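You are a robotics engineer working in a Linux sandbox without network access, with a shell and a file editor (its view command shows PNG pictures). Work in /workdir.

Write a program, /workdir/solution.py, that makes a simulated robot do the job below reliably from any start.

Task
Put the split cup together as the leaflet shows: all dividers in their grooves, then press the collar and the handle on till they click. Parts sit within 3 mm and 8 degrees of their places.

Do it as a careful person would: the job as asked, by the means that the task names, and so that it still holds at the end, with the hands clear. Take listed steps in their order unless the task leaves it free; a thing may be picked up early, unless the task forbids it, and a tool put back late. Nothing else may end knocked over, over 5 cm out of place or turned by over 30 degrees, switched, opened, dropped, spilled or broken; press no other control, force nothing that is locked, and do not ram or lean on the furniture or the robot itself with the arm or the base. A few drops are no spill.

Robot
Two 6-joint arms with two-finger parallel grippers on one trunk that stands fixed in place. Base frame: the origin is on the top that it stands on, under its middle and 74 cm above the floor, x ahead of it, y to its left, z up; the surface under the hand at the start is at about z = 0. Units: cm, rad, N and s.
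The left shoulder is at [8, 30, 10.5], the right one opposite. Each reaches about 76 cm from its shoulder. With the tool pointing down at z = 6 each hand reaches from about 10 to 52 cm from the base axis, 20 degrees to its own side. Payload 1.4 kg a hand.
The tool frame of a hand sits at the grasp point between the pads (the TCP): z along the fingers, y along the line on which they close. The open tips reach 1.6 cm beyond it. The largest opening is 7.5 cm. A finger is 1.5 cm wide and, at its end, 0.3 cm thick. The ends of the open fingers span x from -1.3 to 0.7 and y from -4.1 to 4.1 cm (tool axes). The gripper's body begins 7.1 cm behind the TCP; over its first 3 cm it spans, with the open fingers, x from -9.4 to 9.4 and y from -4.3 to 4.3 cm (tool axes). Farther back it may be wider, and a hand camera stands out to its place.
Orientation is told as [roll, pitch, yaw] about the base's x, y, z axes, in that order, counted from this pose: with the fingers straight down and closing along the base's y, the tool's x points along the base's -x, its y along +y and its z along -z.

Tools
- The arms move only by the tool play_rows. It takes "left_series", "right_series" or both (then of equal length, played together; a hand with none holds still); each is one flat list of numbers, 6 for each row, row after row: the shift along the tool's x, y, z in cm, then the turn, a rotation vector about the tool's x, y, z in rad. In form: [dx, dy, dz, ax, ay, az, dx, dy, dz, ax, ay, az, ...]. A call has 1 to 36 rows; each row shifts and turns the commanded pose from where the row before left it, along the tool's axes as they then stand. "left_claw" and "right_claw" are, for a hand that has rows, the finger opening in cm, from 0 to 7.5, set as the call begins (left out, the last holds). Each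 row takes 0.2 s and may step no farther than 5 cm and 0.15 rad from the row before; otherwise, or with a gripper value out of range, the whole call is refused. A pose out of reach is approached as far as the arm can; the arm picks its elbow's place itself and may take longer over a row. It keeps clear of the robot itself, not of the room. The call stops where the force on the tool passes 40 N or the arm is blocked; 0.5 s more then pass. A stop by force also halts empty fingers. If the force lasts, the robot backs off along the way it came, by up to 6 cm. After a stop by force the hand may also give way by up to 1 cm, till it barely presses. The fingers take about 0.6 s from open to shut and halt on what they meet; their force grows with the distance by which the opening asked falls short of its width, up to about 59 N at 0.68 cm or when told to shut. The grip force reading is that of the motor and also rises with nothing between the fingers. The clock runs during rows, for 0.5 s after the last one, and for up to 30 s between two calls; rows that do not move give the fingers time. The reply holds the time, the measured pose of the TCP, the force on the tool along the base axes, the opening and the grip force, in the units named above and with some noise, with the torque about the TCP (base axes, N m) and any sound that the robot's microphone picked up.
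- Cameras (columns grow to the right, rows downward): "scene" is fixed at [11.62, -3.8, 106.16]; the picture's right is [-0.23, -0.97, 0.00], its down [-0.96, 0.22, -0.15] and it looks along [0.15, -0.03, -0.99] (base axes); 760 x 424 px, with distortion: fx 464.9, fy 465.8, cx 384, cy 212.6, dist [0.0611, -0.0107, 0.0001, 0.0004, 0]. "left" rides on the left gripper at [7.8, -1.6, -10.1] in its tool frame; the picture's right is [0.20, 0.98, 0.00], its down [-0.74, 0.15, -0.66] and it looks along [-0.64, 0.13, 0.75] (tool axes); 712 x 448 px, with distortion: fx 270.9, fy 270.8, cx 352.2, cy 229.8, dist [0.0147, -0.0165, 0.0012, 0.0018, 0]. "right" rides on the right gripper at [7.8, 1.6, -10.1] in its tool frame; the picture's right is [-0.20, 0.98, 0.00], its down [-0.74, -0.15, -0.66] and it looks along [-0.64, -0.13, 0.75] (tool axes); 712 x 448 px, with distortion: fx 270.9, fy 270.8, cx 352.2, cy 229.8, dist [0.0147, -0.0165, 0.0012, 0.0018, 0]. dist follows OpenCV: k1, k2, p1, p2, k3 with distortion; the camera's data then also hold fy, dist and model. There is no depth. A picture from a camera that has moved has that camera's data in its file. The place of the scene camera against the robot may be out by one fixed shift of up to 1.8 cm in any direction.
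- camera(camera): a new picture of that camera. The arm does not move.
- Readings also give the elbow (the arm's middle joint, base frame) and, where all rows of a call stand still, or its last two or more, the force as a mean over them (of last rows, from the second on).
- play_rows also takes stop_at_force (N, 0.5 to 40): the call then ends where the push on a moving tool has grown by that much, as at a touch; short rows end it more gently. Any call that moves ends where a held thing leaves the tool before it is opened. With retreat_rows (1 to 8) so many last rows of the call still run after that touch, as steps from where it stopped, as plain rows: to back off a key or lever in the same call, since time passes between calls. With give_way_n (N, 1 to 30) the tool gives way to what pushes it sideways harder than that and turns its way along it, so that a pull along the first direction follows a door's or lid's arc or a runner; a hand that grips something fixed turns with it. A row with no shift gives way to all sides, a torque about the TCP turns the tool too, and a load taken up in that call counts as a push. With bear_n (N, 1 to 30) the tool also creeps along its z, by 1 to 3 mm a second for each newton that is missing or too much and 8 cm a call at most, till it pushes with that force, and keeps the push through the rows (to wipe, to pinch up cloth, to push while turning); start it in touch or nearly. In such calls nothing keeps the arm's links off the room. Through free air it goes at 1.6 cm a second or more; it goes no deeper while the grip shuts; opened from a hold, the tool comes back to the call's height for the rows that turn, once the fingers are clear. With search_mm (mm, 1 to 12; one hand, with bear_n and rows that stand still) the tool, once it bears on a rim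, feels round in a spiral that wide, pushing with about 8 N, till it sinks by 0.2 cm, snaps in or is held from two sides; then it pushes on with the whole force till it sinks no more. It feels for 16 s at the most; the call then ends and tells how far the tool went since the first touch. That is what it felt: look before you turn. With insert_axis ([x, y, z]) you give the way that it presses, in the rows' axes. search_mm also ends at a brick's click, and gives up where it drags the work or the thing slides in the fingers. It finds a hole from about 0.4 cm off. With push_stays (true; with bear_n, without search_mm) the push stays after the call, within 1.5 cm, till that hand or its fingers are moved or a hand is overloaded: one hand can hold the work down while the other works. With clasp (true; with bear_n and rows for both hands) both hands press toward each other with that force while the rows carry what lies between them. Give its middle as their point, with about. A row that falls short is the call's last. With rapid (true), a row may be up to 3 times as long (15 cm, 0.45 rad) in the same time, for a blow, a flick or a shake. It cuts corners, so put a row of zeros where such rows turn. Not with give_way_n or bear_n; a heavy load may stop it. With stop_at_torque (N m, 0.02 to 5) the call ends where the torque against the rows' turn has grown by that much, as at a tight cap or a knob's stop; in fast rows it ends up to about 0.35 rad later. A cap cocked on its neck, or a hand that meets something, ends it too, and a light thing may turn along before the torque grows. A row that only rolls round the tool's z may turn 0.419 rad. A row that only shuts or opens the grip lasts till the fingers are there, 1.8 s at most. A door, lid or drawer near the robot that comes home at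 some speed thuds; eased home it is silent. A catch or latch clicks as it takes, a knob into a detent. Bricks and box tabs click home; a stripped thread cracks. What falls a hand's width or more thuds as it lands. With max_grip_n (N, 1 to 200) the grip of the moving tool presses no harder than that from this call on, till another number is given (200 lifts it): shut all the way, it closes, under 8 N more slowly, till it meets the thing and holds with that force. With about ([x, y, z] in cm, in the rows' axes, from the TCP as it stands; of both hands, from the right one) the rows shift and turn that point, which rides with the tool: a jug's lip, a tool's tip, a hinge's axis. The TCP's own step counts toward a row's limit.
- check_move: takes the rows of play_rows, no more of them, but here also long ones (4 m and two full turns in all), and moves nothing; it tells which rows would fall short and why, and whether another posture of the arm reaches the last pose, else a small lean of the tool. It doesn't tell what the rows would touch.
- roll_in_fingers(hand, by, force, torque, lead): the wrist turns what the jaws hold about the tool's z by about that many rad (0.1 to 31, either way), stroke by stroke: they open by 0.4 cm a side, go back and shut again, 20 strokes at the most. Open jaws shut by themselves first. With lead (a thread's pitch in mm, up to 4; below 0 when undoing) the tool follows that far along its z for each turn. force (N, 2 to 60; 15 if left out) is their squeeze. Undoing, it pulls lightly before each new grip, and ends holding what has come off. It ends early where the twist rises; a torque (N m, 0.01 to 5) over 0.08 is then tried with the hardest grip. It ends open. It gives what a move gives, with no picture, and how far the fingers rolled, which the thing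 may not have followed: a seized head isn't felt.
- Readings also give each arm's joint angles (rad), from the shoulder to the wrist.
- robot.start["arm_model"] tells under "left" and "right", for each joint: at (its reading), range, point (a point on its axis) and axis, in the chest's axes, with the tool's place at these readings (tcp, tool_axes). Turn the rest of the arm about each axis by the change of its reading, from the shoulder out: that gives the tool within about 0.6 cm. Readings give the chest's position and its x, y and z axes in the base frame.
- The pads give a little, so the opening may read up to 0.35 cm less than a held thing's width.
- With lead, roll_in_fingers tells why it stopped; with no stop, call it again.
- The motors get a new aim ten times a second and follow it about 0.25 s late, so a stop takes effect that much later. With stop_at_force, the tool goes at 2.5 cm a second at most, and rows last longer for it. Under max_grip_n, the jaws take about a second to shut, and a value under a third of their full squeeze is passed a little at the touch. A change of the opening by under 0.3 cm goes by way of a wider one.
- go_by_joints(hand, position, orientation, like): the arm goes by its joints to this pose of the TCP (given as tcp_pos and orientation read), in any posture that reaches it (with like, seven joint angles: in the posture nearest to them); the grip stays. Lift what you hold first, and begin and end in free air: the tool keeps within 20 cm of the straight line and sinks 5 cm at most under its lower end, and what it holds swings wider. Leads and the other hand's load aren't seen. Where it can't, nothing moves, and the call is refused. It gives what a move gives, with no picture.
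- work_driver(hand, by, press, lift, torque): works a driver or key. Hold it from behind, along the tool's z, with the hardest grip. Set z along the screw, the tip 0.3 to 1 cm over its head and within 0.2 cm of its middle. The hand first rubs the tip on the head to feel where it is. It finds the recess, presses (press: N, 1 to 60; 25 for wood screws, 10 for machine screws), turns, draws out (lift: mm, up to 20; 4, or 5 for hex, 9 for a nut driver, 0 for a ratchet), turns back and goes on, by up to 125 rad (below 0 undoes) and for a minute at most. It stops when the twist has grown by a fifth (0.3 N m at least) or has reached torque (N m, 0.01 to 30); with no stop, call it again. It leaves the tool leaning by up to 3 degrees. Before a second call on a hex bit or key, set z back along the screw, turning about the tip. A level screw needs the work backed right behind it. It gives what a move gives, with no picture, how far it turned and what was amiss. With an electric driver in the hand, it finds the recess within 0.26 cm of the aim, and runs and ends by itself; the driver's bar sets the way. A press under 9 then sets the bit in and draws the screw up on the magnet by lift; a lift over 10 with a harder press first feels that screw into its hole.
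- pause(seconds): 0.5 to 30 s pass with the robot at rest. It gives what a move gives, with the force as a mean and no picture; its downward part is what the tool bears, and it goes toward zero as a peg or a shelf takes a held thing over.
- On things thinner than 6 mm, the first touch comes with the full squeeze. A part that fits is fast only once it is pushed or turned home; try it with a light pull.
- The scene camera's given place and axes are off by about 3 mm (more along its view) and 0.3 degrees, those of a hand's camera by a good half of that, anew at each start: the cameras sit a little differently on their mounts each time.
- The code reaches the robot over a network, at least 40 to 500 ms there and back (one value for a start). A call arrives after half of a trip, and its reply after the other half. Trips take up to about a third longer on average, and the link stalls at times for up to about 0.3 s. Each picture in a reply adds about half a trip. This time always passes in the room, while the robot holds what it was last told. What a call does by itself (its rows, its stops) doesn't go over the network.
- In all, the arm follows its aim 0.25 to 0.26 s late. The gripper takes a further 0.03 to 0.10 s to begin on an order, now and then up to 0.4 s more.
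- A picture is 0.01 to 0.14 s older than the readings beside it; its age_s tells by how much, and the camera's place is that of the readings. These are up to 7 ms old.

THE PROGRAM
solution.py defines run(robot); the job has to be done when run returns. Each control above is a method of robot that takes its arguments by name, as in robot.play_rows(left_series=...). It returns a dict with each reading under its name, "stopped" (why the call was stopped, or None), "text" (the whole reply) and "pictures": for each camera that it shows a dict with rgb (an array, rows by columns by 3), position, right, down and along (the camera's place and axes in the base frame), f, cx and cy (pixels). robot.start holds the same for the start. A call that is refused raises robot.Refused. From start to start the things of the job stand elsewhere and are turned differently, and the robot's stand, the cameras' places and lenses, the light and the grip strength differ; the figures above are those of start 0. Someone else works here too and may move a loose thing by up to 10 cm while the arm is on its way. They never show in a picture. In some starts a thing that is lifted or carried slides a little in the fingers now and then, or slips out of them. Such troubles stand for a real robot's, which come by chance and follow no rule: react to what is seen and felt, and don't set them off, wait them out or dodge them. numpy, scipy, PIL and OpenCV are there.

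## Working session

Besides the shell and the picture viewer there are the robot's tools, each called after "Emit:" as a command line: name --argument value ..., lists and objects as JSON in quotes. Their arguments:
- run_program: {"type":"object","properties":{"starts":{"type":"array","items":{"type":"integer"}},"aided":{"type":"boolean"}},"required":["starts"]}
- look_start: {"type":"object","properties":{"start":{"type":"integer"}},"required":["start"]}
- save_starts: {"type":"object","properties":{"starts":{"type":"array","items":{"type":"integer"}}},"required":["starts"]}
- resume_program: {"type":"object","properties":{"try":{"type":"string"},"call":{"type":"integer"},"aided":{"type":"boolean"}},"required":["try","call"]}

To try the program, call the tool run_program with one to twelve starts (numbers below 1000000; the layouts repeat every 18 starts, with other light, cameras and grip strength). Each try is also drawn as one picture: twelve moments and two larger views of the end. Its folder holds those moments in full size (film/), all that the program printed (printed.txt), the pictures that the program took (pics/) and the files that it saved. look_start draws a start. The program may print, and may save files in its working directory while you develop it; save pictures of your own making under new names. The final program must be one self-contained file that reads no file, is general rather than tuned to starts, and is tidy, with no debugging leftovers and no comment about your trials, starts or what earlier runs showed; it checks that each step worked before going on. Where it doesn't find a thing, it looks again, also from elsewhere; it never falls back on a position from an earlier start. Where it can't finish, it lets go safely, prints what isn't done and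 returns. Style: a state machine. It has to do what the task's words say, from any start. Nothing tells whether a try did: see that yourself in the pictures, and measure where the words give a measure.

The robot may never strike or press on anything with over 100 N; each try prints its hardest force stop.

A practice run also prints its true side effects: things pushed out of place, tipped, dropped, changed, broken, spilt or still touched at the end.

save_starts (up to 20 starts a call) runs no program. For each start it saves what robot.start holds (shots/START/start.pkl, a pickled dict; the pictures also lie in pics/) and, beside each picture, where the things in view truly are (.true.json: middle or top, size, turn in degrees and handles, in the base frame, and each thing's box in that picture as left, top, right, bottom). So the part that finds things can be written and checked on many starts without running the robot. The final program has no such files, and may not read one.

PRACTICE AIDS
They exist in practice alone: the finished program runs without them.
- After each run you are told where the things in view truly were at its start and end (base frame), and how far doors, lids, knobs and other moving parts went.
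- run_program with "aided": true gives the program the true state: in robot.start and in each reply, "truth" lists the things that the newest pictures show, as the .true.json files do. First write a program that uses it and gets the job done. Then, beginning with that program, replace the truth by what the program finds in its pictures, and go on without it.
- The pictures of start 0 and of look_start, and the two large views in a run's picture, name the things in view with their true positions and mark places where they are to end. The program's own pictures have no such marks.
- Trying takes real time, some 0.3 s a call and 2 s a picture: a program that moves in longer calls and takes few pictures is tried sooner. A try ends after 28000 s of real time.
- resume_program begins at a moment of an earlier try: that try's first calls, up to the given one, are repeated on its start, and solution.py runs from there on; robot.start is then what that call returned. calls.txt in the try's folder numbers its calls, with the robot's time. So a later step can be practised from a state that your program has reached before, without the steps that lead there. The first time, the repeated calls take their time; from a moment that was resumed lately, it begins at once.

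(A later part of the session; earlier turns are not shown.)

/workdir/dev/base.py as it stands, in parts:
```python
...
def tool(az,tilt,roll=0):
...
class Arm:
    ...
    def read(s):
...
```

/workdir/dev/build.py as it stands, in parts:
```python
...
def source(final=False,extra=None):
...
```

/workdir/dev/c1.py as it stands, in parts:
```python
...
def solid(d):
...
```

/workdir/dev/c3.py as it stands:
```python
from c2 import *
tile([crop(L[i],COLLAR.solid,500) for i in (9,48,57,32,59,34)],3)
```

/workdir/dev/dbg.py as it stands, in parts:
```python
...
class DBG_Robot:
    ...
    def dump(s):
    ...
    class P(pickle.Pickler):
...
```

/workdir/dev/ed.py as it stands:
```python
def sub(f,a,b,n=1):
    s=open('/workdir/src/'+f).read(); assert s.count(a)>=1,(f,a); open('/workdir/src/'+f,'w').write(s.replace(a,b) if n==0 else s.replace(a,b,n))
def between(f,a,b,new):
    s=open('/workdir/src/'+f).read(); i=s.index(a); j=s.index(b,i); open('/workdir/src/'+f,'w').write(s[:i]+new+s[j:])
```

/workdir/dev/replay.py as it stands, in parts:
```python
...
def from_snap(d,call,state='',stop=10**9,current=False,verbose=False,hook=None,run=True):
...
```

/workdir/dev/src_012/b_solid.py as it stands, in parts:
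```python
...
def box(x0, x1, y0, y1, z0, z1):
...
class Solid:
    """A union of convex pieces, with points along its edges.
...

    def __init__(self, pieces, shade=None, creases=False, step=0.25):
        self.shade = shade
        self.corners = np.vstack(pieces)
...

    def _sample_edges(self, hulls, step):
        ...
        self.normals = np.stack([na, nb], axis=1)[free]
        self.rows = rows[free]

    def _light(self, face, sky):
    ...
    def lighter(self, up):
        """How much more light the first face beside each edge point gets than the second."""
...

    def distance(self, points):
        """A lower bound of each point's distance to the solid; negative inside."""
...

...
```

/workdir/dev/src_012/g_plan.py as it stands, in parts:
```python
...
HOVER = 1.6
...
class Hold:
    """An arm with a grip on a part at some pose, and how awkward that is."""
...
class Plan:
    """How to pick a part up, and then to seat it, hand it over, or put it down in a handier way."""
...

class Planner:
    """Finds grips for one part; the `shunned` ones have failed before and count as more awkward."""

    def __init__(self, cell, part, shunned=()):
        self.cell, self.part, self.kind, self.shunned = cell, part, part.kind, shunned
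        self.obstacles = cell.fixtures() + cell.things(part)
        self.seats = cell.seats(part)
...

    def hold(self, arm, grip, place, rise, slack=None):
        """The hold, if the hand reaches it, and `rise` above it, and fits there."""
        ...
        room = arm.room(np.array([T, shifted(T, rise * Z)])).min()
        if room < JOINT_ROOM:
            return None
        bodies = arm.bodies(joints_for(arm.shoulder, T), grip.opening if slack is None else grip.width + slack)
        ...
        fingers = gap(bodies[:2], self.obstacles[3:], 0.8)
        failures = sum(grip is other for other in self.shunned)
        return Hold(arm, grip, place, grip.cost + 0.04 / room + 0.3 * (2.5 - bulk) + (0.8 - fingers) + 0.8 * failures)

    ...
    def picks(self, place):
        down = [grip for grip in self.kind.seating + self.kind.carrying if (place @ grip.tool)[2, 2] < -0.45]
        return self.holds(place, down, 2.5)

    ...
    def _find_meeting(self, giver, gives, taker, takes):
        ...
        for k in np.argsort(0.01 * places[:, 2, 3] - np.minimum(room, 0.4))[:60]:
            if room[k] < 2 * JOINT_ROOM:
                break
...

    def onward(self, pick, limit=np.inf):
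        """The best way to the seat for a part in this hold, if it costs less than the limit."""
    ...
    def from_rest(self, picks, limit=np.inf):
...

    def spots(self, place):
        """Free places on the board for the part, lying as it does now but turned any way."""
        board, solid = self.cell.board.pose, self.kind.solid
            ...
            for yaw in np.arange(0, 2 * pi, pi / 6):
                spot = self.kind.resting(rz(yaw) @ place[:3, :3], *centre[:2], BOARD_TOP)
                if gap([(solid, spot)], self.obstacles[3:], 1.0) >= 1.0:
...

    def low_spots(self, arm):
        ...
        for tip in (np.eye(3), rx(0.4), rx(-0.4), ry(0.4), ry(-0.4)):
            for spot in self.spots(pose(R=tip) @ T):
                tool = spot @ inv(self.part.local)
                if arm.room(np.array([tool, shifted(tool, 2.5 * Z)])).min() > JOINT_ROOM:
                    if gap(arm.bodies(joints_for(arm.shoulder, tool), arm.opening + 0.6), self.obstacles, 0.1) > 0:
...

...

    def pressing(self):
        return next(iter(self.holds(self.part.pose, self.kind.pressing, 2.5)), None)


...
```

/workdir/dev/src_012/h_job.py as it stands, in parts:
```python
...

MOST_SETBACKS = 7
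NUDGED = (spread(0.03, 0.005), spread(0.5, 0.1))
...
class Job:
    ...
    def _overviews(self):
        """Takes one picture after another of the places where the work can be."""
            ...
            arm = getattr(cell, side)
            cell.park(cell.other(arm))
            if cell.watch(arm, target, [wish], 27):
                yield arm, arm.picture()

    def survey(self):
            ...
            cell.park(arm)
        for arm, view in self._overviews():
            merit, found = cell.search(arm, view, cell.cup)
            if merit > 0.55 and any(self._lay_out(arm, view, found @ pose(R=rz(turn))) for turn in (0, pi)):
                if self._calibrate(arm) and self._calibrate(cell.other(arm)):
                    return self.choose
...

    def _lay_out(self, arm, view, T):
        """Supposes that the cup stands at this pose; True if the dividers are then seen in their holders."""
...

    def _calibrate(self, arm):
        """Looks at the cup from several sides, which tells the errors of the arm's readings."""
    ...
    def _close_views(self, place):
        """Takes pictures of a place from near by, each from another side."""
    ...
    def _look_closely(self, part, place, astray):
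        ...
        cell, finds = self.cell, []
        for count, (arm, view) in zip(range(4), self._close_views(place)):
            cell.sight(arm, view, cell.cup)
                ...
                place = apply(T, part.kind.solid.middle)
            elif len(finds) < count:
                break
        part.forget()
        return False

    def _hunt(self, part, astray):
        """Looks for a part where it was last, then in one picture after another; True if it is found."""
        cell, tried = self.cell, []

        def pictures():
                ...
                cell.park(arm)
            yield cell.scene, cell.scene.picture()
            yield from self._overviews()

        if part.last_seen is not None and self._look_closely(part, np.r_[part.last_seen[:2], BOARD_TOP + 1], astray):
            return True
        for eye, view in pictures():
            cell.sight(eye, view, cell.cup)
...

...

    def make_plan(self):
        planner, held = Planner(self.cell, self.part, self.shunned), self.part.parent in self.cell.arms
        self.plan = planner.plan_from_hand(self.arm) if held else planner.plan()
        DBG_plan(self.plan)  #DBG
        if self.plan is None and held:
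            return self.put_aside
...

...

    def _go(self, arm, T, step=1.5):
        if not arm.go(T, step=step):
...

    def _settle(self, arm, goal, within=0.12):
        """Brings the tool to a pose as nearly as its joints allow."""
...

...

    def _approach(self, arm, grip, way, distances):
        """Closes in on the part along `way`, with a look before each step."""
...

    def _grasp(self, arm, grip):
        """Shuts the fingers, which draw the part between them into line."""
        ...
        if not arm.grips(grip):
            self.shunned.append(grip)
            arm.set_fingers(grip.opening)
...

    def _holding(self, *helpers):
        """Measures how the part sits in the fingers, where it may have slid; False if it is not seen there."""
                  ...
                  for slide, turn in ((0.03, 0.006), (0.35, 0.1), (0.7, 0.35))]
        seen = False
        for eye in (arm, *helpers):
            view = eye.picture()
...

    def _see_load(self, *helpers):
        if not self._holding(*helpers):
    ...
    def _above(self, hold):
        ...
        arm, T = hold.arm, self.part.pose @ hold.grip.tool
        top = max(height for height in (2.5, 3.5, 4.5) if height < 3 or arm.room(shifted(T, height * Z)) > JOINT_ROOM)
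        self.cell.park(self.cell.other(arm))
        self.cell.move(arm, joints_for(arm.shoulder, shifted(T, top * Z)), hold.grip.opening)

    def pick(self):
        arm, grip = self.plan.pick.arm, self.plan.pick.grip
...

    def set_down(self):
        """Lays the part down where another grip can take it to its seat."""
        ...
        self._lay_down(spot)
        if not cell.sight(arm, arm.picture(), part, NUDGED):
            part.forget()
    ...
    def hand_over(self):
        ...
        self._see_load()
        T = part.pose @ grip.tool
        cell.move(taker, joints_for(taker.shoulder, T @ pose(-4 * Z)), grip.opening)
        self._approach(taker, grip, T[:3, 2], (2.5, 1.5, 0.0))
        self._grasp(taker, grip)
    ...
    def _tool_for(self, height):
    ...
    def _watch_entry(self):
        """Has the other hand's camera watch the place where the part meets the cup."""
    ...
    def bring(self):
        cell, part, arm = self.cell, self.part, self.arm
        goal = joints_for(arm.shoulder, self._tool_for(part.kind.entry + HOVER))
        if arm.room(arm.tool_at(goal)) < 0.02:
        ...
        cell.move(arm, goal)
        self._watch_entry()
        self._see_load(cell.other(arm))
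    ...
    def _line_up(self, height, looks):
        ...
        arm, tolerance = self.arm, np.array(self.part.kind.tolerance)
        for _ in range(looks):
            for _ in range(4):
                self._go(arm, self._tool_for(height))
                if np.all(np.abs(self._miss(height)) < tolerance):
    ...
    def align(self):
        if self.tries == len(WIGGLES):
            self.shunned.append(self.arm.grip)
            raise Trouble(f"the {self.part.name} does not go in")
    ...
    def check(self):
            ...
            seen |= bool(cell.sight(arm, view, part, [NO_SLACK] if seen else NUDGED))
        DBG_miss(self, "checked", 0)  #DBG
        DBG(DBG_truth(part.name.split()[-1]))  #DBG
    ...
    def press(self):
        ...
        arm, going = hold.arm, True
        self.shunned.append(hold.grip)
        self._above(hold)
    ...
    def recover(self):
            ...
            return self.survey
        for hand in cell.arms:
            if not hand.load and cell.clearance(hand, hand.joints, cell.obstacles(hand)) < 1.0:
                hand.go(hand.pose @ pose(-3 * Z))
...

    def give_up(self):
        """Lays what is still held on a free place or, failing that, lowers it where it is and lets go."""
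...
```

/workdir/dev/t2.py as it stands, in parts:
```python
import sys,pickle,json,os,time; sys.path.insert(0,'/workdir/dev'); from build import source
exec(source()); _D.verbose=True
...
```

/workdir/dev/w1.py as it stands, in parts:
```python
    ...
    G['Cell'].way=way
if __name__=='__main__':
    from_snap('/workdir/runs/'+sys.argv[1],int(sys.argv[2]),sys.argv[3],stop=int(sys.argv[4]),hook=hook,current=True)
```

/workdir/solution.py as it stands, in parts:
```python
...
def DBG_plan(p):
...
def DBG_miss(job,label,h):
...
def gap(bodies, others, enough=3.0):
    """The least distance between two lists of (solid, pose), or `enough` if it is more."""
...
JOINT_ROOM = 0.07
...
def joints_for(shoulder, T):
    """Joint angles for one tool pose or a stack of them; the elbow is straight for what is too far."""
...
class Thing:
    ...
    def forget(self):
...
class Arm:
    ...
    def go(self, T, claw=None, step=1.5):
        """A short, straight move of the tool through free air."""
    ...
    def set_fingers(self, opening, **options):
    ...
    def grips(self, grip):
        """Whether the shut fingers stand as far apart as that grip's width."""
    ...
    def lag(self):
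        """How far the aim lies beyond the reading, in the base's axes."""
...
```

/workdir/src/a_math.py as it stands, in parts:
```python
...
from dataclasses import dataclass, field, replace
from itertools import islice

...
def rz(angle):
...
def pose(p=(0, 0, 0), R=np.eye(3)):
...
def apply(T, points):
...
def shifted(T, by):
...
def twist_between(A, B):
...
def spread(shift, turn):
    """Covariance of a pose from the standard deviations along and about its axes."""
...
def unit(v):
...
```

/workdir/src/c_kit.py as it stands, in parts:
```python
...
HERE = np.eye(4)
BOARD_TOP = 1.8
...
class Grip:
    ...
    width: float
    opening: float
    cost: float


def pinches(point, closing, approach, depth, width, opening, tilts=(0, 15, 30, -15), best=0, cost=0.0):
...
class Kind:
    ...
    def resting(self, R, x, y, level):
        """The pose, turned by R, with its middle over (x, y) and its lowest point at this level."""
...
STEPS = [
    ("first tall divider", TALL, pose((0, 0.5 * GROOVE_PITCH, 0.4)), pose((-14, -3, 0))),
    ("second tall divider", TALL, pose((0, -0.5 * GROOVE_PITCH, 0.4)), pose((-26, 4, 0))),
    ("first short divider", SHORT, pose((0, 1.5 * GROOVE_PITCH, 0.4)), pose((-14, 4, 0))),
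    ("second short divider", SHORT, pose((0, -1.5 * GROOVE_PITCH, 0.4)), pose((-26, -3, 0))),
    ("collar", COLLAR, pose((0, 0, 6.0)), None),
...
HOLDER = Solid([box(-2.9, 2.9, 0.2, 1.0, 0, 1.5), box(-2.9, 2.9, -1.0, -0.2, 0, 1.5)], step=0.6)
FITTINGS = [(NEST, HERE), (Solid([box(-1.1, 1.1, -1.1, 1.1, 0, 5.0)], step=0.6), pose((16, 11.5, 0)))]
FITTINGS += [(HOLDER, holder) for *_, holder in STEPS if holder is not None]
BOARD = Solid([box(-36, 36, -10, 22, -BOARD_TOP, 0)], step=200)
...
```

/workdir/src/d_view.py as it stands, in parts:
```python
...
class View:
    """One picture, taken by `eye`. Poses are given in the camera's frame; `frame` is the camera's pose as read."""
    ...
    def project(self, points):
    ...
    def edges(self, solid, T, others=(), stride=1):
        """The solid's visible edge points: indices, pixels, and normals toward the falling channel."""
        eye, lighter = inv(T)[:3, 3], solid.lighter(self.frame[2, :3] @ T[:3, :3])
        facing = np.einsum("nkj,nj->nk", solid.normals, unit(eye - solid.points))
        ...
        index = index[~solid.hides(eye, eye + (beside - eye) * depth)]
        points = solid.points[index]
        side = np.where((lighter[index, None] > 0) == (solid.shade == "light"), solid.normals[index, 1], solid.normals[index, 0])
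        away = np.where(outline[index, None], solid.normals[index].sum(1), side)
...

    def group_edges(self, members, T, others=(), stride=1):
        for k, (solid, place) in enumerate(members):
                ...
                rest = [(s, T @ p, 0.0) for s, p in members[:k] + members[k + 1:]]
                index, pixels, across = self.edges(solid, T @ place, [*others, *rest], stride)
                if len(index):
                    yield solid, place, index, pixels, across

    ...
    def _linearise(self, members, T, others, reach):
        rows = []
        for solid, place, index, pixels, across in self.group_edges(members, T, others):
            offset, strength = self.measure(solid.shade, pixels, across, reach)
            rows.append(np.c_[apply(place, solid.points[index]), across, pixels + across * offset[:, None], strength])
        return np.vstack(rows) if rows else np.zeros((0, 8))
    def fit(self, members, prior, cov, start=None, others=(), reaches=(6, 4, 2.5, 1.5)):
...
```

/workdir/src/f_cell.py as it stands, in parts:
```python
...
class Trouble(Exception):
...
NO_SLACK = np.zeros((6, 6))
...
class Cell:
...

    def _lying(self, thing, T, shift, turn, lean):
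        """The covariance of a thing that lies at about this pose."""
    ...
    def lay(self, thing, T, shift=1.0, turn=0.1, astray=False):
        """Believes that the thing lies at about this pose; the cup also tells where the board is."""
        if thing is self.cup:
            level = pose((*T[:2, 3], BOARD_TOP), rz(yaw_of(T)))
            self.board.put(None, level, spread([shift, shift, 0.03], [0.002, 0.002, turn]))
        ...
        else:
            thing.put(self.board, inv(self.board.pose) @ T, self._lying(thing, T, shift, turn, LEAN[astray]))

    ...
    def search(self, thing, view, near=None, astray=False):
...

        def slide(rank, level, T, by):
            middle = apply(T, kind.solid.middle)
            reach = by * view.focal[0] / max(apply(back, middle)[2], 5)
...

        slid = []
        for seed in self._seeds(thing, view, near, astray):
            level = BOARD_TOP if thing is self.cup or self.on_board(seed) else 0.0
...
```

```bash
cd /workdir/dev; cat > /tmp/e.py <<'EOF'
import sys,re; sys.path.insert(0,'/workdir/dev')
from ed import *
# ---- search
between('f_cell.py','''        slid = []
        for seed in self._seeds(''','''        if thing is self.cup:
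            members +=''','''        def on_ray(T, point):
            """T, moved at its height till its middle is seen where this point is."""
            middle, ray = apply(T, kind.solid.middle), point - eye_at
            return shifted(T, eye_at + ray * (middle[2] - eye_at[2]) / min(ray[2], -1) - middle)

        def slide(rank, level, T, by):
            reach = by * view.focal[0] / max(apply(back @ T, kind.solid.middle)[2], 5)
            score, found = view.slide(members, back @ T, reach, scale=2 + int(reach > 40))
            return score * 0.93 ** (rank > 1), rank, level, on_ray(T, apply(camera.pose @ found, kind.solid.middle))

        slid = [slide(0, BOARD_TOP, self.board.pose @ holder, 1.0) for holder in HOLDERS if thing.holder is not None]
        for seed in self._seeds(thing, view, near, astray):
            level = BOARD_TOP if thing is self.cup or self.on_board(seed) else 0.0
            slid += [slide(rank, level, on_ray(kind.resting(rz(yaw) @ rest, 0, 0, level), seed), 2 + 0.25 * kind.solid.radius)
                     for rank, rest in enumerate(kind.rests[:None if astray else kind.usual]) for yaw in np.arange(0, 2 * pi, pi / 12)]
''')
between('f_cell.py','''        def slide(rank, level, T, by):
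            middle =''','''        def on_ray(''','')
sub('c_kit.py','FITTINGS += [(HOLDER, holder) for *_, holder in STEPS if holder is not None]','FITTINGS += [(HOLDER, holder) for holder in HOLDERS]')
sub('c_kit.py','''
NEST = ''','''HOLDERS = [holder for *_, holder in STEPS if holder is not None]

NEST = ''')
sub('f_cell.py','def _lying(self','def lying(self'); sub('f_cell.py','self._lying(','self.lying(',0)
# ---- planner
sub('g_plan.py','''    """Finds grips for one part; the `shunned` ones have failed before and count as more awkward."""

    def __init__(self, cell, part, shunned=()):
        self.cell, self.part, self.kind, self.shunned = cell, part, part.kind, shunned
''','''    """Finds grips for one part that leave the joints this `room`; `shunned` ones have failed and count as awkward."""

    def __init__(self, cell, part, shunned=(), room=JOINT_ROOM):
        self.cell, self.part, self.kind, self.shunned, self.room = cell, part, part.kind, shunned, room
''')
sub('g_plan.py','        if room < JOINT_ROOM:\n','        if room < self.room:\n')
sub('g_plan.py','room[k] < 2 * JOINT_ROOM','room[k] < 2 * self.room')
sub('g_plan.py','.min() > JOINT_ROOM:','.min() > self.room:')
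sub('g_plan.py','failures = sum(grip is other for other in self.shunned)','failures = self.shunned.count(grip.number)')
between('g_plan.py','    def set_down(self','    def pressing(','''    def set_down(self, picks):
        """The best plan that first lays the part down somewhere else, turned over as little as may be."""
        up = self.part.pose[2, :3]
        for rest in sorted(self.kind.rests[:self.kind.usual], key=lambda rest: -rest[2] @ up):
            best, limit = None, np.inf
            for spot in self.spots(rest):
                downs = (self.hold(pick.arm, pick.grip, spot, 2.5) for pick in picks if from_above(spot @ pick.grip.tool))
                down = next(filter(None, downs), None)
                if down:
                    pick = next(pick for pick in picks if pick.arm is down.arm and pick.grip is down.grip)
                    then = self.from_rest(self.picks(spot)[:8], limit - pick.cost - down.cost)
                    if then:
                        limit = pick.cost + down.cost + then.cost
                        best = Plan(pick, limit, spot=spot)
            if best:
                return best
        return None

    def plan(self):
        """The best plan for the part as it lies."""
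        picks = self.picks(self.part.pose)
        return self.from_rest(picks) or self.set_down(picks)

    def plan_from_hand(self, arm):
        """The best plan for a part that is held already, however it has slid."""
        held = Hold(arm, replace(arm.grip, tool=inv(self.part.local)), self.part.pose, 0.0)
        self.seatings += filter(None, (self.hold(arm, held.grip, seat, self.kind.entry + HOVER, 0.5) for seat in self.seats))
        return self.onward(held) or self.set_down([held])

''')
sub('g_plan.py','''    def spots(self, place):
        """Free places on the board for the part, lying as it does now but turned any way."""''','''    def spots(self, R):
        """Free places on the board for the part, turned by R and then any way about the vertical."""''')
sub('g_plan.py','rz(yaw) @ place[:3, :3]','rz(yaw) @ R')
sub('g_plan.py','self.spots(pose(R=tip) @ T)','self.spots(tip @ T[:3, :3])')
sub('g_plan.py','if (place @ grip.tool)[2, 2] < -0.45]','if from_above(place @ grip.tool)]')
sub('g_plan.py','''class Planner:''','''def from_above(tool):
    return tool[2, 2] < -0.45


class Planner:''')
sub('c_kit.py','''    opening: float
    cost: float
''','''    opening: float
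    cost: float
    number: int = field(default_factory=count().__next__)
''')
sub('a_math.py','import islice','import count, islice')
# ---- job
s=open('/workdir/src/h_job.py').read()
s=re.sub(r'cell\.sight\((\w+), view, ([\w.]+)\)',r'cell.sight(\2, view)',s)
s=re.sub(r'cell\.search\(\w+, view, ([\w.]+)',r'cell.search(\1, view',s)
s=s.replace('yield arm, arm.picture()','yield arm.picture()').replace('yield cell.scene, cell.scene.picture()','yield cell.scene.picture()')
s=s.replace('for arm, view in self._overviews()','for view in self._overviews()').replace('self._lay_out(arm, view,','self._lay_out(view,').replace('def _lay_out(self, arm, view','def _lay_out(self, view')
s=s.replace('if self._calibrate(arm) and self._calibrate(cell.other(arm))','if self._calibrate(view.eye) and self._calibrate(cell.other(view.eye))')
s=s.replace('sum(bool(cell.sight(part, view)) for','sum(cell.sight(part, view) for')
s=s.replace('for count, (arm, view) in zip(range(4), self._close_views(place))','for taken, view in enumerate(islice(self._close_views(place), 4))').replace('len(finds) < count','len(finds) < taken')
s=s.replace('for eye, view in pictures()','for view in pictures()').replace('np.r_[part.last_seen[:2], BOARD_TOP + 1]','np.r_[apply(part.last_seen, part.kind.solid.middle)[:2], BOARD_TOP + 1]')
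s=s.replace('self.shunned.append(grip)','self.shunned.append(grip.number)').replace('self.shunned.append(self.arm.grip)','self.shunned.append(self.arm.grip.number)').replace('self.shunned.append(hold.grip)','self.shunned.append(hold.grip.number)')
s=s.replace('MOST_SETBACKS = 7','MOST_SETBACKS = 9')
open('/workdir/src/h_job.py','w').write(s)
between('h_job.py','    def make_plan(self):','        DBG_plan(self.plan)','''    def make_plan(self):
        held = self.part.parent in self.cell.arms
        planners = (Planner(self.cell, self.part, self.shunned, room) for room in (JOINT_ROOM, JOINT_ROOM / 2))
        self.plan = next(filter(None, (each.plan_from_hand(self.arm) if held else each.plan() for each in planners)), None)
''')
between('h_job.py','    def _go(self','    def _settle(','''    def _need_room(self, arm, T):
        if not self.cell.has_room(arm, T):
            raise Trouble(f"the {arm.name} hand has no room where it should go")

    def _go(self, arm, T, step=1.5):
        self._need_room(arm, T)
        if not arm.go(T, step):
            raise Trouble(f"the {arm.name} hand was stopped")

''')
between('h_job.py','    def _approach(self','    def _grasp(','''    def _see_lying(self, view):
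        """Measures a part that lies still, but may have been pushed a little."""
        cell, part = self.cell, self.part
        cell.sight(cell.cup, view)
        slacks = [cell.lying(part, part.pose, shift, turn, lean) for shift, turn, lean in ((0.03, 0.005, 0.003), (0.6, 0.12, 0.03))]
        return cell.sight(part, view, slacks=slacks)

    def _approach(self, arm, grip, way, distances):
        """Closes in on the part along `way`, with a look before each step."""
        cell, part = self.cell, self.part
        for distance in distances:
            if part.parent in cell.arms:
                self._see_load(arm)
            elif not self._see_lying(arm.picture()):
                part.forget()
                raise Trouble(f"the {part.name} is no longer where it was")
            self._need_room(arm, part.pose @ grip.tool)
            self._settle(arm, shifted(part.pose @ grip.tool, -distance * way))

''')
between('h_job.py','''        seen = False
        for eye in (arm, *helpers):''','    def _see_load(','''        views = [eye.picture() for eye in (arm, *helpers)]
        for view in views:
            cell.sight(cell.cup, view)
        return cell.sight(part, *views, slacks=slides) and arm.grips(arm.grip)

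''')
between('h_job.py','''        top = max(height for''','    def pick(self','''        self.cell.park(self.cell.other(arm))
        self.cell.move(arm, self.cell.displaced(arm, joints_for(arm.shoulder, T), 4.5 * Z), hold.grip.opening)

''')
between('h_job.py','''        if not cell.sight(arm, arm.picture(), part, NUDGED):''','''            part.forget()
            return self.find
        return self.make_plan

    def put_aside''','''        cell.lay(part, spot, 0.4, 0.06)
        if not self._see_lying(arm.picture()):
''')
sub('h_job.py','''        T = part.pose @ grip.tool
        cell.move(taker''','''        T = part.pose @ grip.tool
        self._need_room(taker, T)
        cell.move(taker''')
between('h_job.py','''        goal = joints_for(arm.shoulder, self._tool_for(part.kind.entry + HOVER))''','''        self._watch_entry()''','''        cell.park(cell.other(arm))
        self._need_room(arm, self._tool_for(0))
        cell.move(arm, joints_for(arm.shoulder, self._tool_for(part.kind.entry + HOVER)))
''')
sub('h_job.py','''        for _ in range(looks):
            for _ in range(4):''','''        for _ in range(looks):
            self._need_room(arm, self._tool_for(0))
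            for _ in range(4):''')
between('h_job.py','''        seen = False
        for arm in cell.arms:''','''        DBG_miss(self, "checked"''','''        views = [arm.picture() for arm in cell.arms]
        for view in views:
            cell.sight(cell.cup, view)
        seen = cell.sight(part, *views, slacks=NUDGED)
''')
between('h_job.py','''        for hand in cell.arms:
            if not hand.load and''','    def give_up(','''        if self.plan:
            self.shunned += [hold.grip.number for hold in (self.plan.pick, self.plan.seat) if hold and self.setbacks > 1]
        for hand in cell.arms:
            if not hand.load and cell.clearance(hand, hand.joints, cell.obstacles(hand)) < 1.0:
                hand.go(hand.pose @ pose(-3 * Z))
        if part.parent in cell.arms:
            arm.set_fingers(0)
            if arm.opening < 0.09:
                part.forget()
                arm.load = None
        cell.sight(cell.cup, *(hand.picture() for hand in cell.arms), slacks=(NO_SLACK, NUDGED[1]))
        if part.parent in cell.arms:
            return self.inspect
        return self.make_plan if part.known else self.find

    def inspect(self):
        """Lifts the held part clear, and has both cameras tell how it sits in the fingers."""
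        cell, part, arm = self.cell, self.part, self.arm
        helper, load = cell.other(arm), [(part.kind.solid, part.pose)]
        for rise in np.arange(0, 10, 0.5):
            if gap([(part.kind.solid, shifted(part.pose, rise * Z))], cell.fixtures() + cell.things(part), 1.2) > 1.1:
                break
        if rise:
            arm.go(shifted(arm.pose, (rise - min(arm.lag[2], 0)) * Z), 0.7)
        sides = [sign * arm.pose[:3, 1] - 0.4 * Z for sign in (1, -1)]
        cell.watch(helper, apply(part.pose, part.kind.solid.middle), sides, 20)
        return self.make_plan if self._holding(helper) else self.put_aside

''')
sub('h_job.py','helper, load = cell.other(arm), [(part.kind.solid, part.pose)]','helper = cell.other(arm)')
EOF
python3 /tmp/e.py && python3 build.py && python3 -m pyflakes ../solution.py 2>/dev/null | head; grep -n 'count' ../src/*.py | grep -v 'self.count\|fit.count' | head -30; cat t2.py
```

```text
2096 lines
../src/a_math.py:7:from itertools import count, islice
../src/b_solid.py:20:    With `creases`, edges between a well lit face and a shaded one count too.
../src/b_solid.py:47:                        count = max(1, round(norm(hull.points[i] - hull.points[j]) / step))
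../src/b_solid.py:48:                        rows += [(first + i, first + j, (k + 0.5) / count, *na, *nb) for k in range(count)]
../src/c_kit.py:56:    number: int = field(default_factory=count().__next__)
../src/d_view.py:11:    count: int
../src/d_view.py:168:        total, count, middle = 0.0, 0, []
../src/d_view.py:175:            count += len(pixels)
../src/d_view.py:177:        if count < 8:
../src/d_view.py:182:        return total[v, u] / (count + 8), pose(R=rot(np.cross(a, b))) @ T
../src/d_view.py:199:    def blobs(self, shade, grid, size, others, count):
../src/d_view.py:208:        return points[peaks[np.argsort(-contrast.ravel()[peaks])[:count]]]
../src/e_arm.py:287:            count = 1
../src/e_arm.py:289:                leg = [self.tool_at(a + (b - a) * k / count) for k in range(count + 1)]
../src/e_arm.py:294:                count = int(count * worst) + 1
../src/e_arm.py:307:        count = int(norm(T[:3, 3] - start[:3, 3]) / step) + 1
../src/e_arm.py:308:        stops = [joints_for(self.shoulder, blend(start, T, (k + 1) / count)) for k in range(count)]
../src/e_arm.py:317:            count = int(max(norm(twist[:3]) / 3, norm(twist[3:]) / 0.1)) + 1
../src/e_arm.py:318:            filled += [blend(a, b, (k + 1) / count) for k in range(count)]
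../src/e_arm.py:322:        """Moves the aim on from where it is, also in touch: each twist, in the tool's axes, counts from here."""
../src/f_cell.py:136:                good, merits, counts = zip(*(self._fit(thing, view) for view in order))
../src/f_cell.py:137:                edges = sum(counts) + 1
../src/f_cell.py:138:                score = np.dot(merits, counts) / edges - rank * (0.03 + 2 / edges)
../src/f_cell.py:263:            count = int(np.abs(b - a) @ JOINT_REACH / 2.5) + 2
../src/f_cell.py:264:            return all(clear(a + (b - a) * k / count, wanted) for k in sorted(range(1, count), key=lambda k: -(k & -k)))
../src/f_cell.py:310:        `wishes` are the directions to look along. The `subject` things do not count as being in the way
../src/g_plan.py:30:    """Finds grips for one part that leave the joints this `room`; `shunned` ones have failed and count as awkward."""
../src/g_plan.py:51:        failures = self.shunned.count(grip.number)
import sys,pickle,json,os,time; sys.path.insert(0,'/workdir/dev'); from build import source
exec(source()); _D.verbose=True
os.makedirs('/tmp/w',exist_ok=True); os.chdir('/tmp/w')
class R:
    def __init__(s,st): s.start=st
    def camera(s,camera): return s.start
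def gname(h):
    k=h.grip; T=h.place@k.tool
    return f"{h.arm.name[0]} w{k.width} at{k.tool[:3,3].round(1)} z{T[:3,2].round(1)} room{h.arm.room(T):.2f} c{h.cost:.1f}"
for i in map(int,sys.argv[2:]):
    c=Cell(R(pickle.load(open(f'/workdir/shots/{i}/start.pkl','rb'))))
    tr={x['name']:x for x in json.load(open(f'/workdir/shots/{i}/pics/000_scene.true.json'))['things']}
    c.lay(c.cup,pose(np.array(tr['split cup']['centre'])+[0,1.1,0],rz(-pi/2)))
    for p in c.parts[:4]: p.put(c.board,p.holder,spread(.1,.01))
    x=tr['spout collar']; c.lay(c.parts[4],pose((*x['centre'][:2],1.8),rz(radians(x['yaw'])))@pose((1.35,0,0)))
    x=tr['cup handle']; c.lay(c.parts[5],HANDLE.resting(rz(radians(x['yaw']))@HANDLE.rests[0 if x['tilt']==90 else 2],*x['centre'][:2],1.8))
    for k,p in enumerate(c.parts):
        if str(k) in sys.argv[1]:
            t=time.time(); P=Planner(c,p); pl=P.plan()
            print(i,p.name[:9],f'{time.time()-t:.1f}s seatings',len(P.seatings),pl and (gname(pl.pick),pl.seat and gname(pl.seat).split(' z')[1],None if pl.meeting is None else pl.meeting[:3,3].round().tolist(),None if pl.spot is None else pl.spot[:3,3].round().tolist()))
        p.put(c.cup,p.seat,spread(.1,.01))
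```

```bash
cd /workdir/dev; python3 - <<'EOF'
import json
for x in json.load(open('/workdir/shots/0/pics/000_scene.true.json'))['things']:
    if x['name'] in ('cup handle','spout collar','tall divider','short divider','split cup'): print({k:v for k,v in x.items() if k not in('box',)})
EOF
cat > h1.py <<'EOF'
from replay import *
import glob,numpy as np,io,contextlib
out=[]
for r in sys.argv[2:]:
    d='/workdir/runs/'+r; L=open(d+'/log.txt').read().splitlines(); seen=set()
    sn=[(int(l[1:].split()[0]),l.split()[3]) for l in L if 'STATE' in l and l.endswith('handle') and l.split()[3] in('pick','hand_over','bring','set_down','align')]
    def hook(G):
        names={id(v):k for k,v in G['_registry'](None).items()}
        for k,v in G['LIMBS'].items(): names[id(v)]=f'LIMBS[{k}]'
        for k,v in enumerate(G['FINGERS']): names[id(v)]=f'FINGERS[{k}]'
        names[id(G['FITTINGS'][1][0])]='FITTINGS[1][0]'
        def rec(cell,eye,view,thing,guess,fit,need):
            n=G['_D'].n
            if thing.name=='handle' and n not in seen and fit.count>30:
                seen.add(n); tr=[(x['centre'],x['yaw'],x['tilt']) for x in G['_D'].last.get('truth') or [] if x['name']=='cup handle']
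                out.append(dict(run=r,n=n,eye=eye.name,T=fit.pose,merit=fit.merit,cam=eye.camera().pose,truth=tr,held=thing.parent is eye,
                    others=[(names[id(s)],T,g) for s,T,g in cell._in_the_way(eye,thing)+view.blockers]))
        G['DBG_fit']=rec
    for n,st in sn:
        if n+1 in seen or n+2 in seen or n+3 in seen: continue
        with contextlib.redirect_stdout(io.StringIO()):
            try: from_snap(d,n,st,stop=n+16,hook=hook)
            except Exception as e: print(e,file=sys.stderr)
    print(r,len(seen),flush=True)
pickle.dump(out,open('/workdir/dev/'+sys.argv[1],'wb'))
EOF
(timeout 570 python3 h1.py hd1.pkl 011_start36 011_start37 011_start39 011_start41 012_start40 012_start42 & timeout 570 python3 h1.py hd2.pkl 012_start43 012_start44 012_start46 012_start47 012_start48 010_start20; wait)
```

```text
{'name': 'tall divider', 'centre': [26.5, 6.0, 7.2], 'size': [7.9, 0.3, 10.8], 'yaw': -90.0, 'tilt': 0, 'foot_top_z': [1.8, 12.6]}
{'name': 'tall divider', 'centre': [33.5, 18.0, 7.2], 'size': [7.9, 0.3, 10.8], 'yaw': -90.0, 'tilt': 0, 'foot_top_z': [1.8, 12.6]}
{'name': 'short divider', 'centre': [26.5, 18.0, 6.3], 'size': [7.9, 0.3, 9.0], 'yaw': -90.0, 'tilt': 0, 'foot_top_z': [1.8, 10.8]}
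{'name': 'short divider', 'centre': [33.5, 6.0, 6.3], 'size': [7.9, 0.3, 9.0], 'yaw': -90.0, 'tilt': 0, 'foot_top_z': [1.8, 10.8]}
{'name': 'spout collar', 'centre': [38.0, -35.1, 2.7], 'size': [12.0, 9.7, 1.8], 'yaw': -168.0, 'tilt': 0, 'foot_top_z': [1.8, 3.6]}
{'name': 'cup handle', 'centre': [47.3, -14.1, 2.6], 'size': [5.0, 1.6, 5.5], 'yaw': 137.0, 'tilt': 90, 'foot_top_z': [1.8, 3.4]}
{'name': 'split cup', 'centre': [29.5, -9.1, 5.3], 'size': [10.7, 9.0, 7.0], 'yaw': -90.0, 'tilt': 0, 'foot_top_z': [1.8, 8.8]}
012_start43 24
011_start36 21
011_start37 21
012_start44 13
012_start46 14
011_start39 32
011_start41 12
012_start40 20
012_start47 72
012_start48 22
010_start20 11
```

```bash
cd /workdir/dev; cat > /tmp/e.py <<'EOF'
import sys,re; sys.path.insert(0,'/workdir/dev')
from ed import *
sub('b_solid.py','''and a shaded one count too.
''','''and a shaded one count too.
    `rounding` is the radius of the real thing's edges.
''')
sub('b_solid.py','''creases=False, step=0.25):
        self.shade = shade''','''creases=False, step=0.25, rounding=0.0):
        self.shade, self.rounding = shade, rounding''')
sub('b_solid.py','''        self.rows = rows[free]
''','')
sub('b_solid.py','''    def distance(self, points):''','''    def rounded(self, index, facing):
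        """These edge points, moved to where the rounded edge faces that way."""
        a, b = np.moveaxis(self.normals[index], 1, 0)
        return self.points[index] + self.rounding * (facing - (a + b) / (1 + np.sum(a * b, axis=1, keepdims=True)))

    def distance(self, points):''')
between('d_view.py','''        """The solid's visible edge points''','''        eye, lighter''','''        """The solid's visible edge points, their pixels, and normals toward the falling channel."""
''')
between('d_view.py','''        points = solid.points[index]
        side =''','''    def group_edges''','''        tangents, outward = solid.tangents[index], unit(solid.normals[index].sum(1))
        grazing = np.cross(tangents, unit(eye - solid.points[index]))
        facing = unit(grazing) * np.sign(np.sum(grazing * outward, axis=1, keepdims=True))
        points = solid.rounded(index, np.where(outline[index, None], facing, outward))
        side = np.where((lighter[index, None] > 0) == (solid.shade == "light"), solid.normals[index, 1], solid.normals[index, 0])
        away = np.where(outline[index, None], outward, side)
        pixels = self.project(apply(T, points))
        across = unit(self.project(apply(T, points + 0.01 * tangents)) - pixels)[:, ::-1] * [1, -1]
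        sign = np.sum((self.project(apply(T, points + 0.01 * away)) - pixels) * across, axis=1)
        kept = 1.15 * norm(grazing, axis=1) > 0.2 + 0.8 * (0.618 * index % 1)
        return points[kept], pixels[kept], (across * np.sign(sign)[:, None])[kept]

''')
sub('d_view.py','''                index, pixels, across = self.edges(solid, T @ place, [*others, *rest], stride)
                if len(index):
                    yield solid, place, index, pixels, across''','''                points, pixels, across = self.edges(solid, T @ place, [*others, *rest], stride)
                if len(points):
                    yield solid, place, points, pixels, across''')
sub('d_view.py','for solid, place, index, pixels, across in self.group_edges','for solid, place, points, pixels, across in self.group_edges')
sub('d_view.py','apply(place, solid.points[index]), across','apply(place, points), across')
EOF
python3 /tmp/e.py; cat > h2.py <<'EOF'
import sys,pickle,os,time; sys.path.insert(0,'/workdir/dev'); from build import source
exec(source())
from multiprocessing import Pool
cv2.setNumThreads(1)
D=pickle.load(open('/workdir/dev/hd1.pkl','rb'))+pickle.load(open('/workdir/dev/hd2.pkl','rb'))
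keep=[]
for d in D:
    if d['merit']>0.42 and not any(k['run']==d['run'] and k['eye']==d['eye'] and norm(twist_between(k['T'],d['T'])*[1,1,1,8,8,8])<1.5 for k in keep): keep.append(d)
logs={}
for d in keep:
    if d['run'] not in logs: logs={d['run']:pickle.load(open(f"/workdir/runs/{d['run']}/calls.pkl",'rb'))[1]}
    p=logs[d['run']][d['n']-1][2]['pictures'][d['eye']]; v=View(dict(p,rgb=cv2.imdecode(p['png'],1)),None); v.channels={'dark':v.channels['dark']}; d['view']=v
    d['oth']=[(eval(n.replace('.solid','').replace('CUP','CUP.solid').replace('TALL','TALL.solid').replace('SHORT','SHORT.solid').replace('COLLAR','COLLAR.solid')),T,g) for n,T,g in d['others']]
def solid(p):
    x1=p['x0']+p['L']
    return Solid([box(p['x0'],x1,-p['w'],p['w'],p['a0'],p['top']),box(x1-p['tb'],x1,-p['wb'],p['wb'],p['top']-p['H'],p['a0']),box(-p['px'],p['px'],-p['py'],p['py'],-p['pl'],p['a0'])],'dark',True,0.2,p['r'])
def score(p,ret=False):
    s=solid(p); fs=[d['view'].fit([(s,HERE)],d['T'],spread(0.5,0.05),others=d['oth'],reaches=(4,2.5,1.5,1.5)) for d in keep]
    return fs if ret else np.mean([f.merit for f in fs])
old=dict(x0=-.52,L=4.95,w=.77,a0=0,top=1.02,tb=1.28,wb=.73,H=5.49,px=.45,py=.45,pl=2.37,r=0)
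if __name__=='__main__':
    t=time.time(); print(len(keep),'old',score(old),time.time()-t,flush=True)
    p=dict(old,x0=-.55,L=5.0,w=.8,wb=.8,tb=1.4,top=1.05,H=5.55,r=.2,px=.48,py=.48); p.update(eval(sys.argv[1]) if len(sys.argv)>1 else {})
    with Pool(2) as P:
        best=score(p); print(best)
        for step in (0.06,0.03):
            for k in ('r','tb','wb','top','a0','x0','px','py','pl','H'):
                while True:
                    c=[dict(p,**{k:round(p[k]+s,3)}) for s in (-step,step)]; sc=P.map(score,c)
                    if max(sc)>best+0.0005: best=max(sc); p=c[int(np.argmax(sc))]
                    else: break
                print(k,p[k],round(best,3),end='; ',flush=True)
        print(p)
EOF
OMP_NUM_THREADS=1 timeout 575 python3 h2.py
```

```text
Traceback (most recent call last):
  File "/workdir/dev/h2.py", line 5, in <module>
    D=pickle.load(open('/workdir/dev/hd1.pkl','rb'))+pickle.load(open('/workdir/dev/hd2.pkl','rb'))
                  ~~~~^^^^^^^^^^^^^^^^^^^^^^^^^^^^^
FileNotFoundError: [Errno 2] No such file or directory: '/workdir/dev/hd1.pkl'
```

```bash
cd /workdir; wc -l src/*.py; ls dev runs | head -120; ps aux | grep python | head
```

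```text
   95 src/a_math.py
  126 src/b_solid.py
  168 src/c_kit.py
  211 src/d_view.py
  337 src/e_arm.py
  345 src/f_cell.py
  168 src/g_plan.py
  550 src/h_job.py
 2000 total
dev:
base.py
build.py
c1.py
c2.py
c3.py
c4.py
c5.py
c6.py
c7.py
c8.py
c9.py
cams.pkl
collect.py
crop.py
cupfits.pkl
dbg.py
ds.py
ds2.py
ed.py
ev
f1.py
f2.py
f3.py
f4.py
fitlib.py
fits.py
g1.py
grid.py
h1.py
h2.py
hd2.pkl
jl.py
jm.py
k0.py
k1.py
lg
m0.py
mont.py
p1.py
pv.py
replay.py
resume.py
src_007
src_012
t1.py
t2.py
t3.py
tr.py
w1.py
w2.py
x1.py

runs:
002_start0
003_start8
004_start0
004_start14
004_start2
004_start4
004_start6
004_start9
005_start0
006_start2
006_start6
007_start11
007_start15
007_start17
007_start2
007_start6
007_start7
008_start17
009_start17
010_start20
010_start24
010_start29
010_start35
011_start36
011_start37
011_start39
011_start41
012_start40
012_start42
012_start43
012_start44
012_start45
012_start46
012_start47
012_start48
agent     5820  0.0  0.0   4320  2648 ?        S    01:10   0:00 grep python
```

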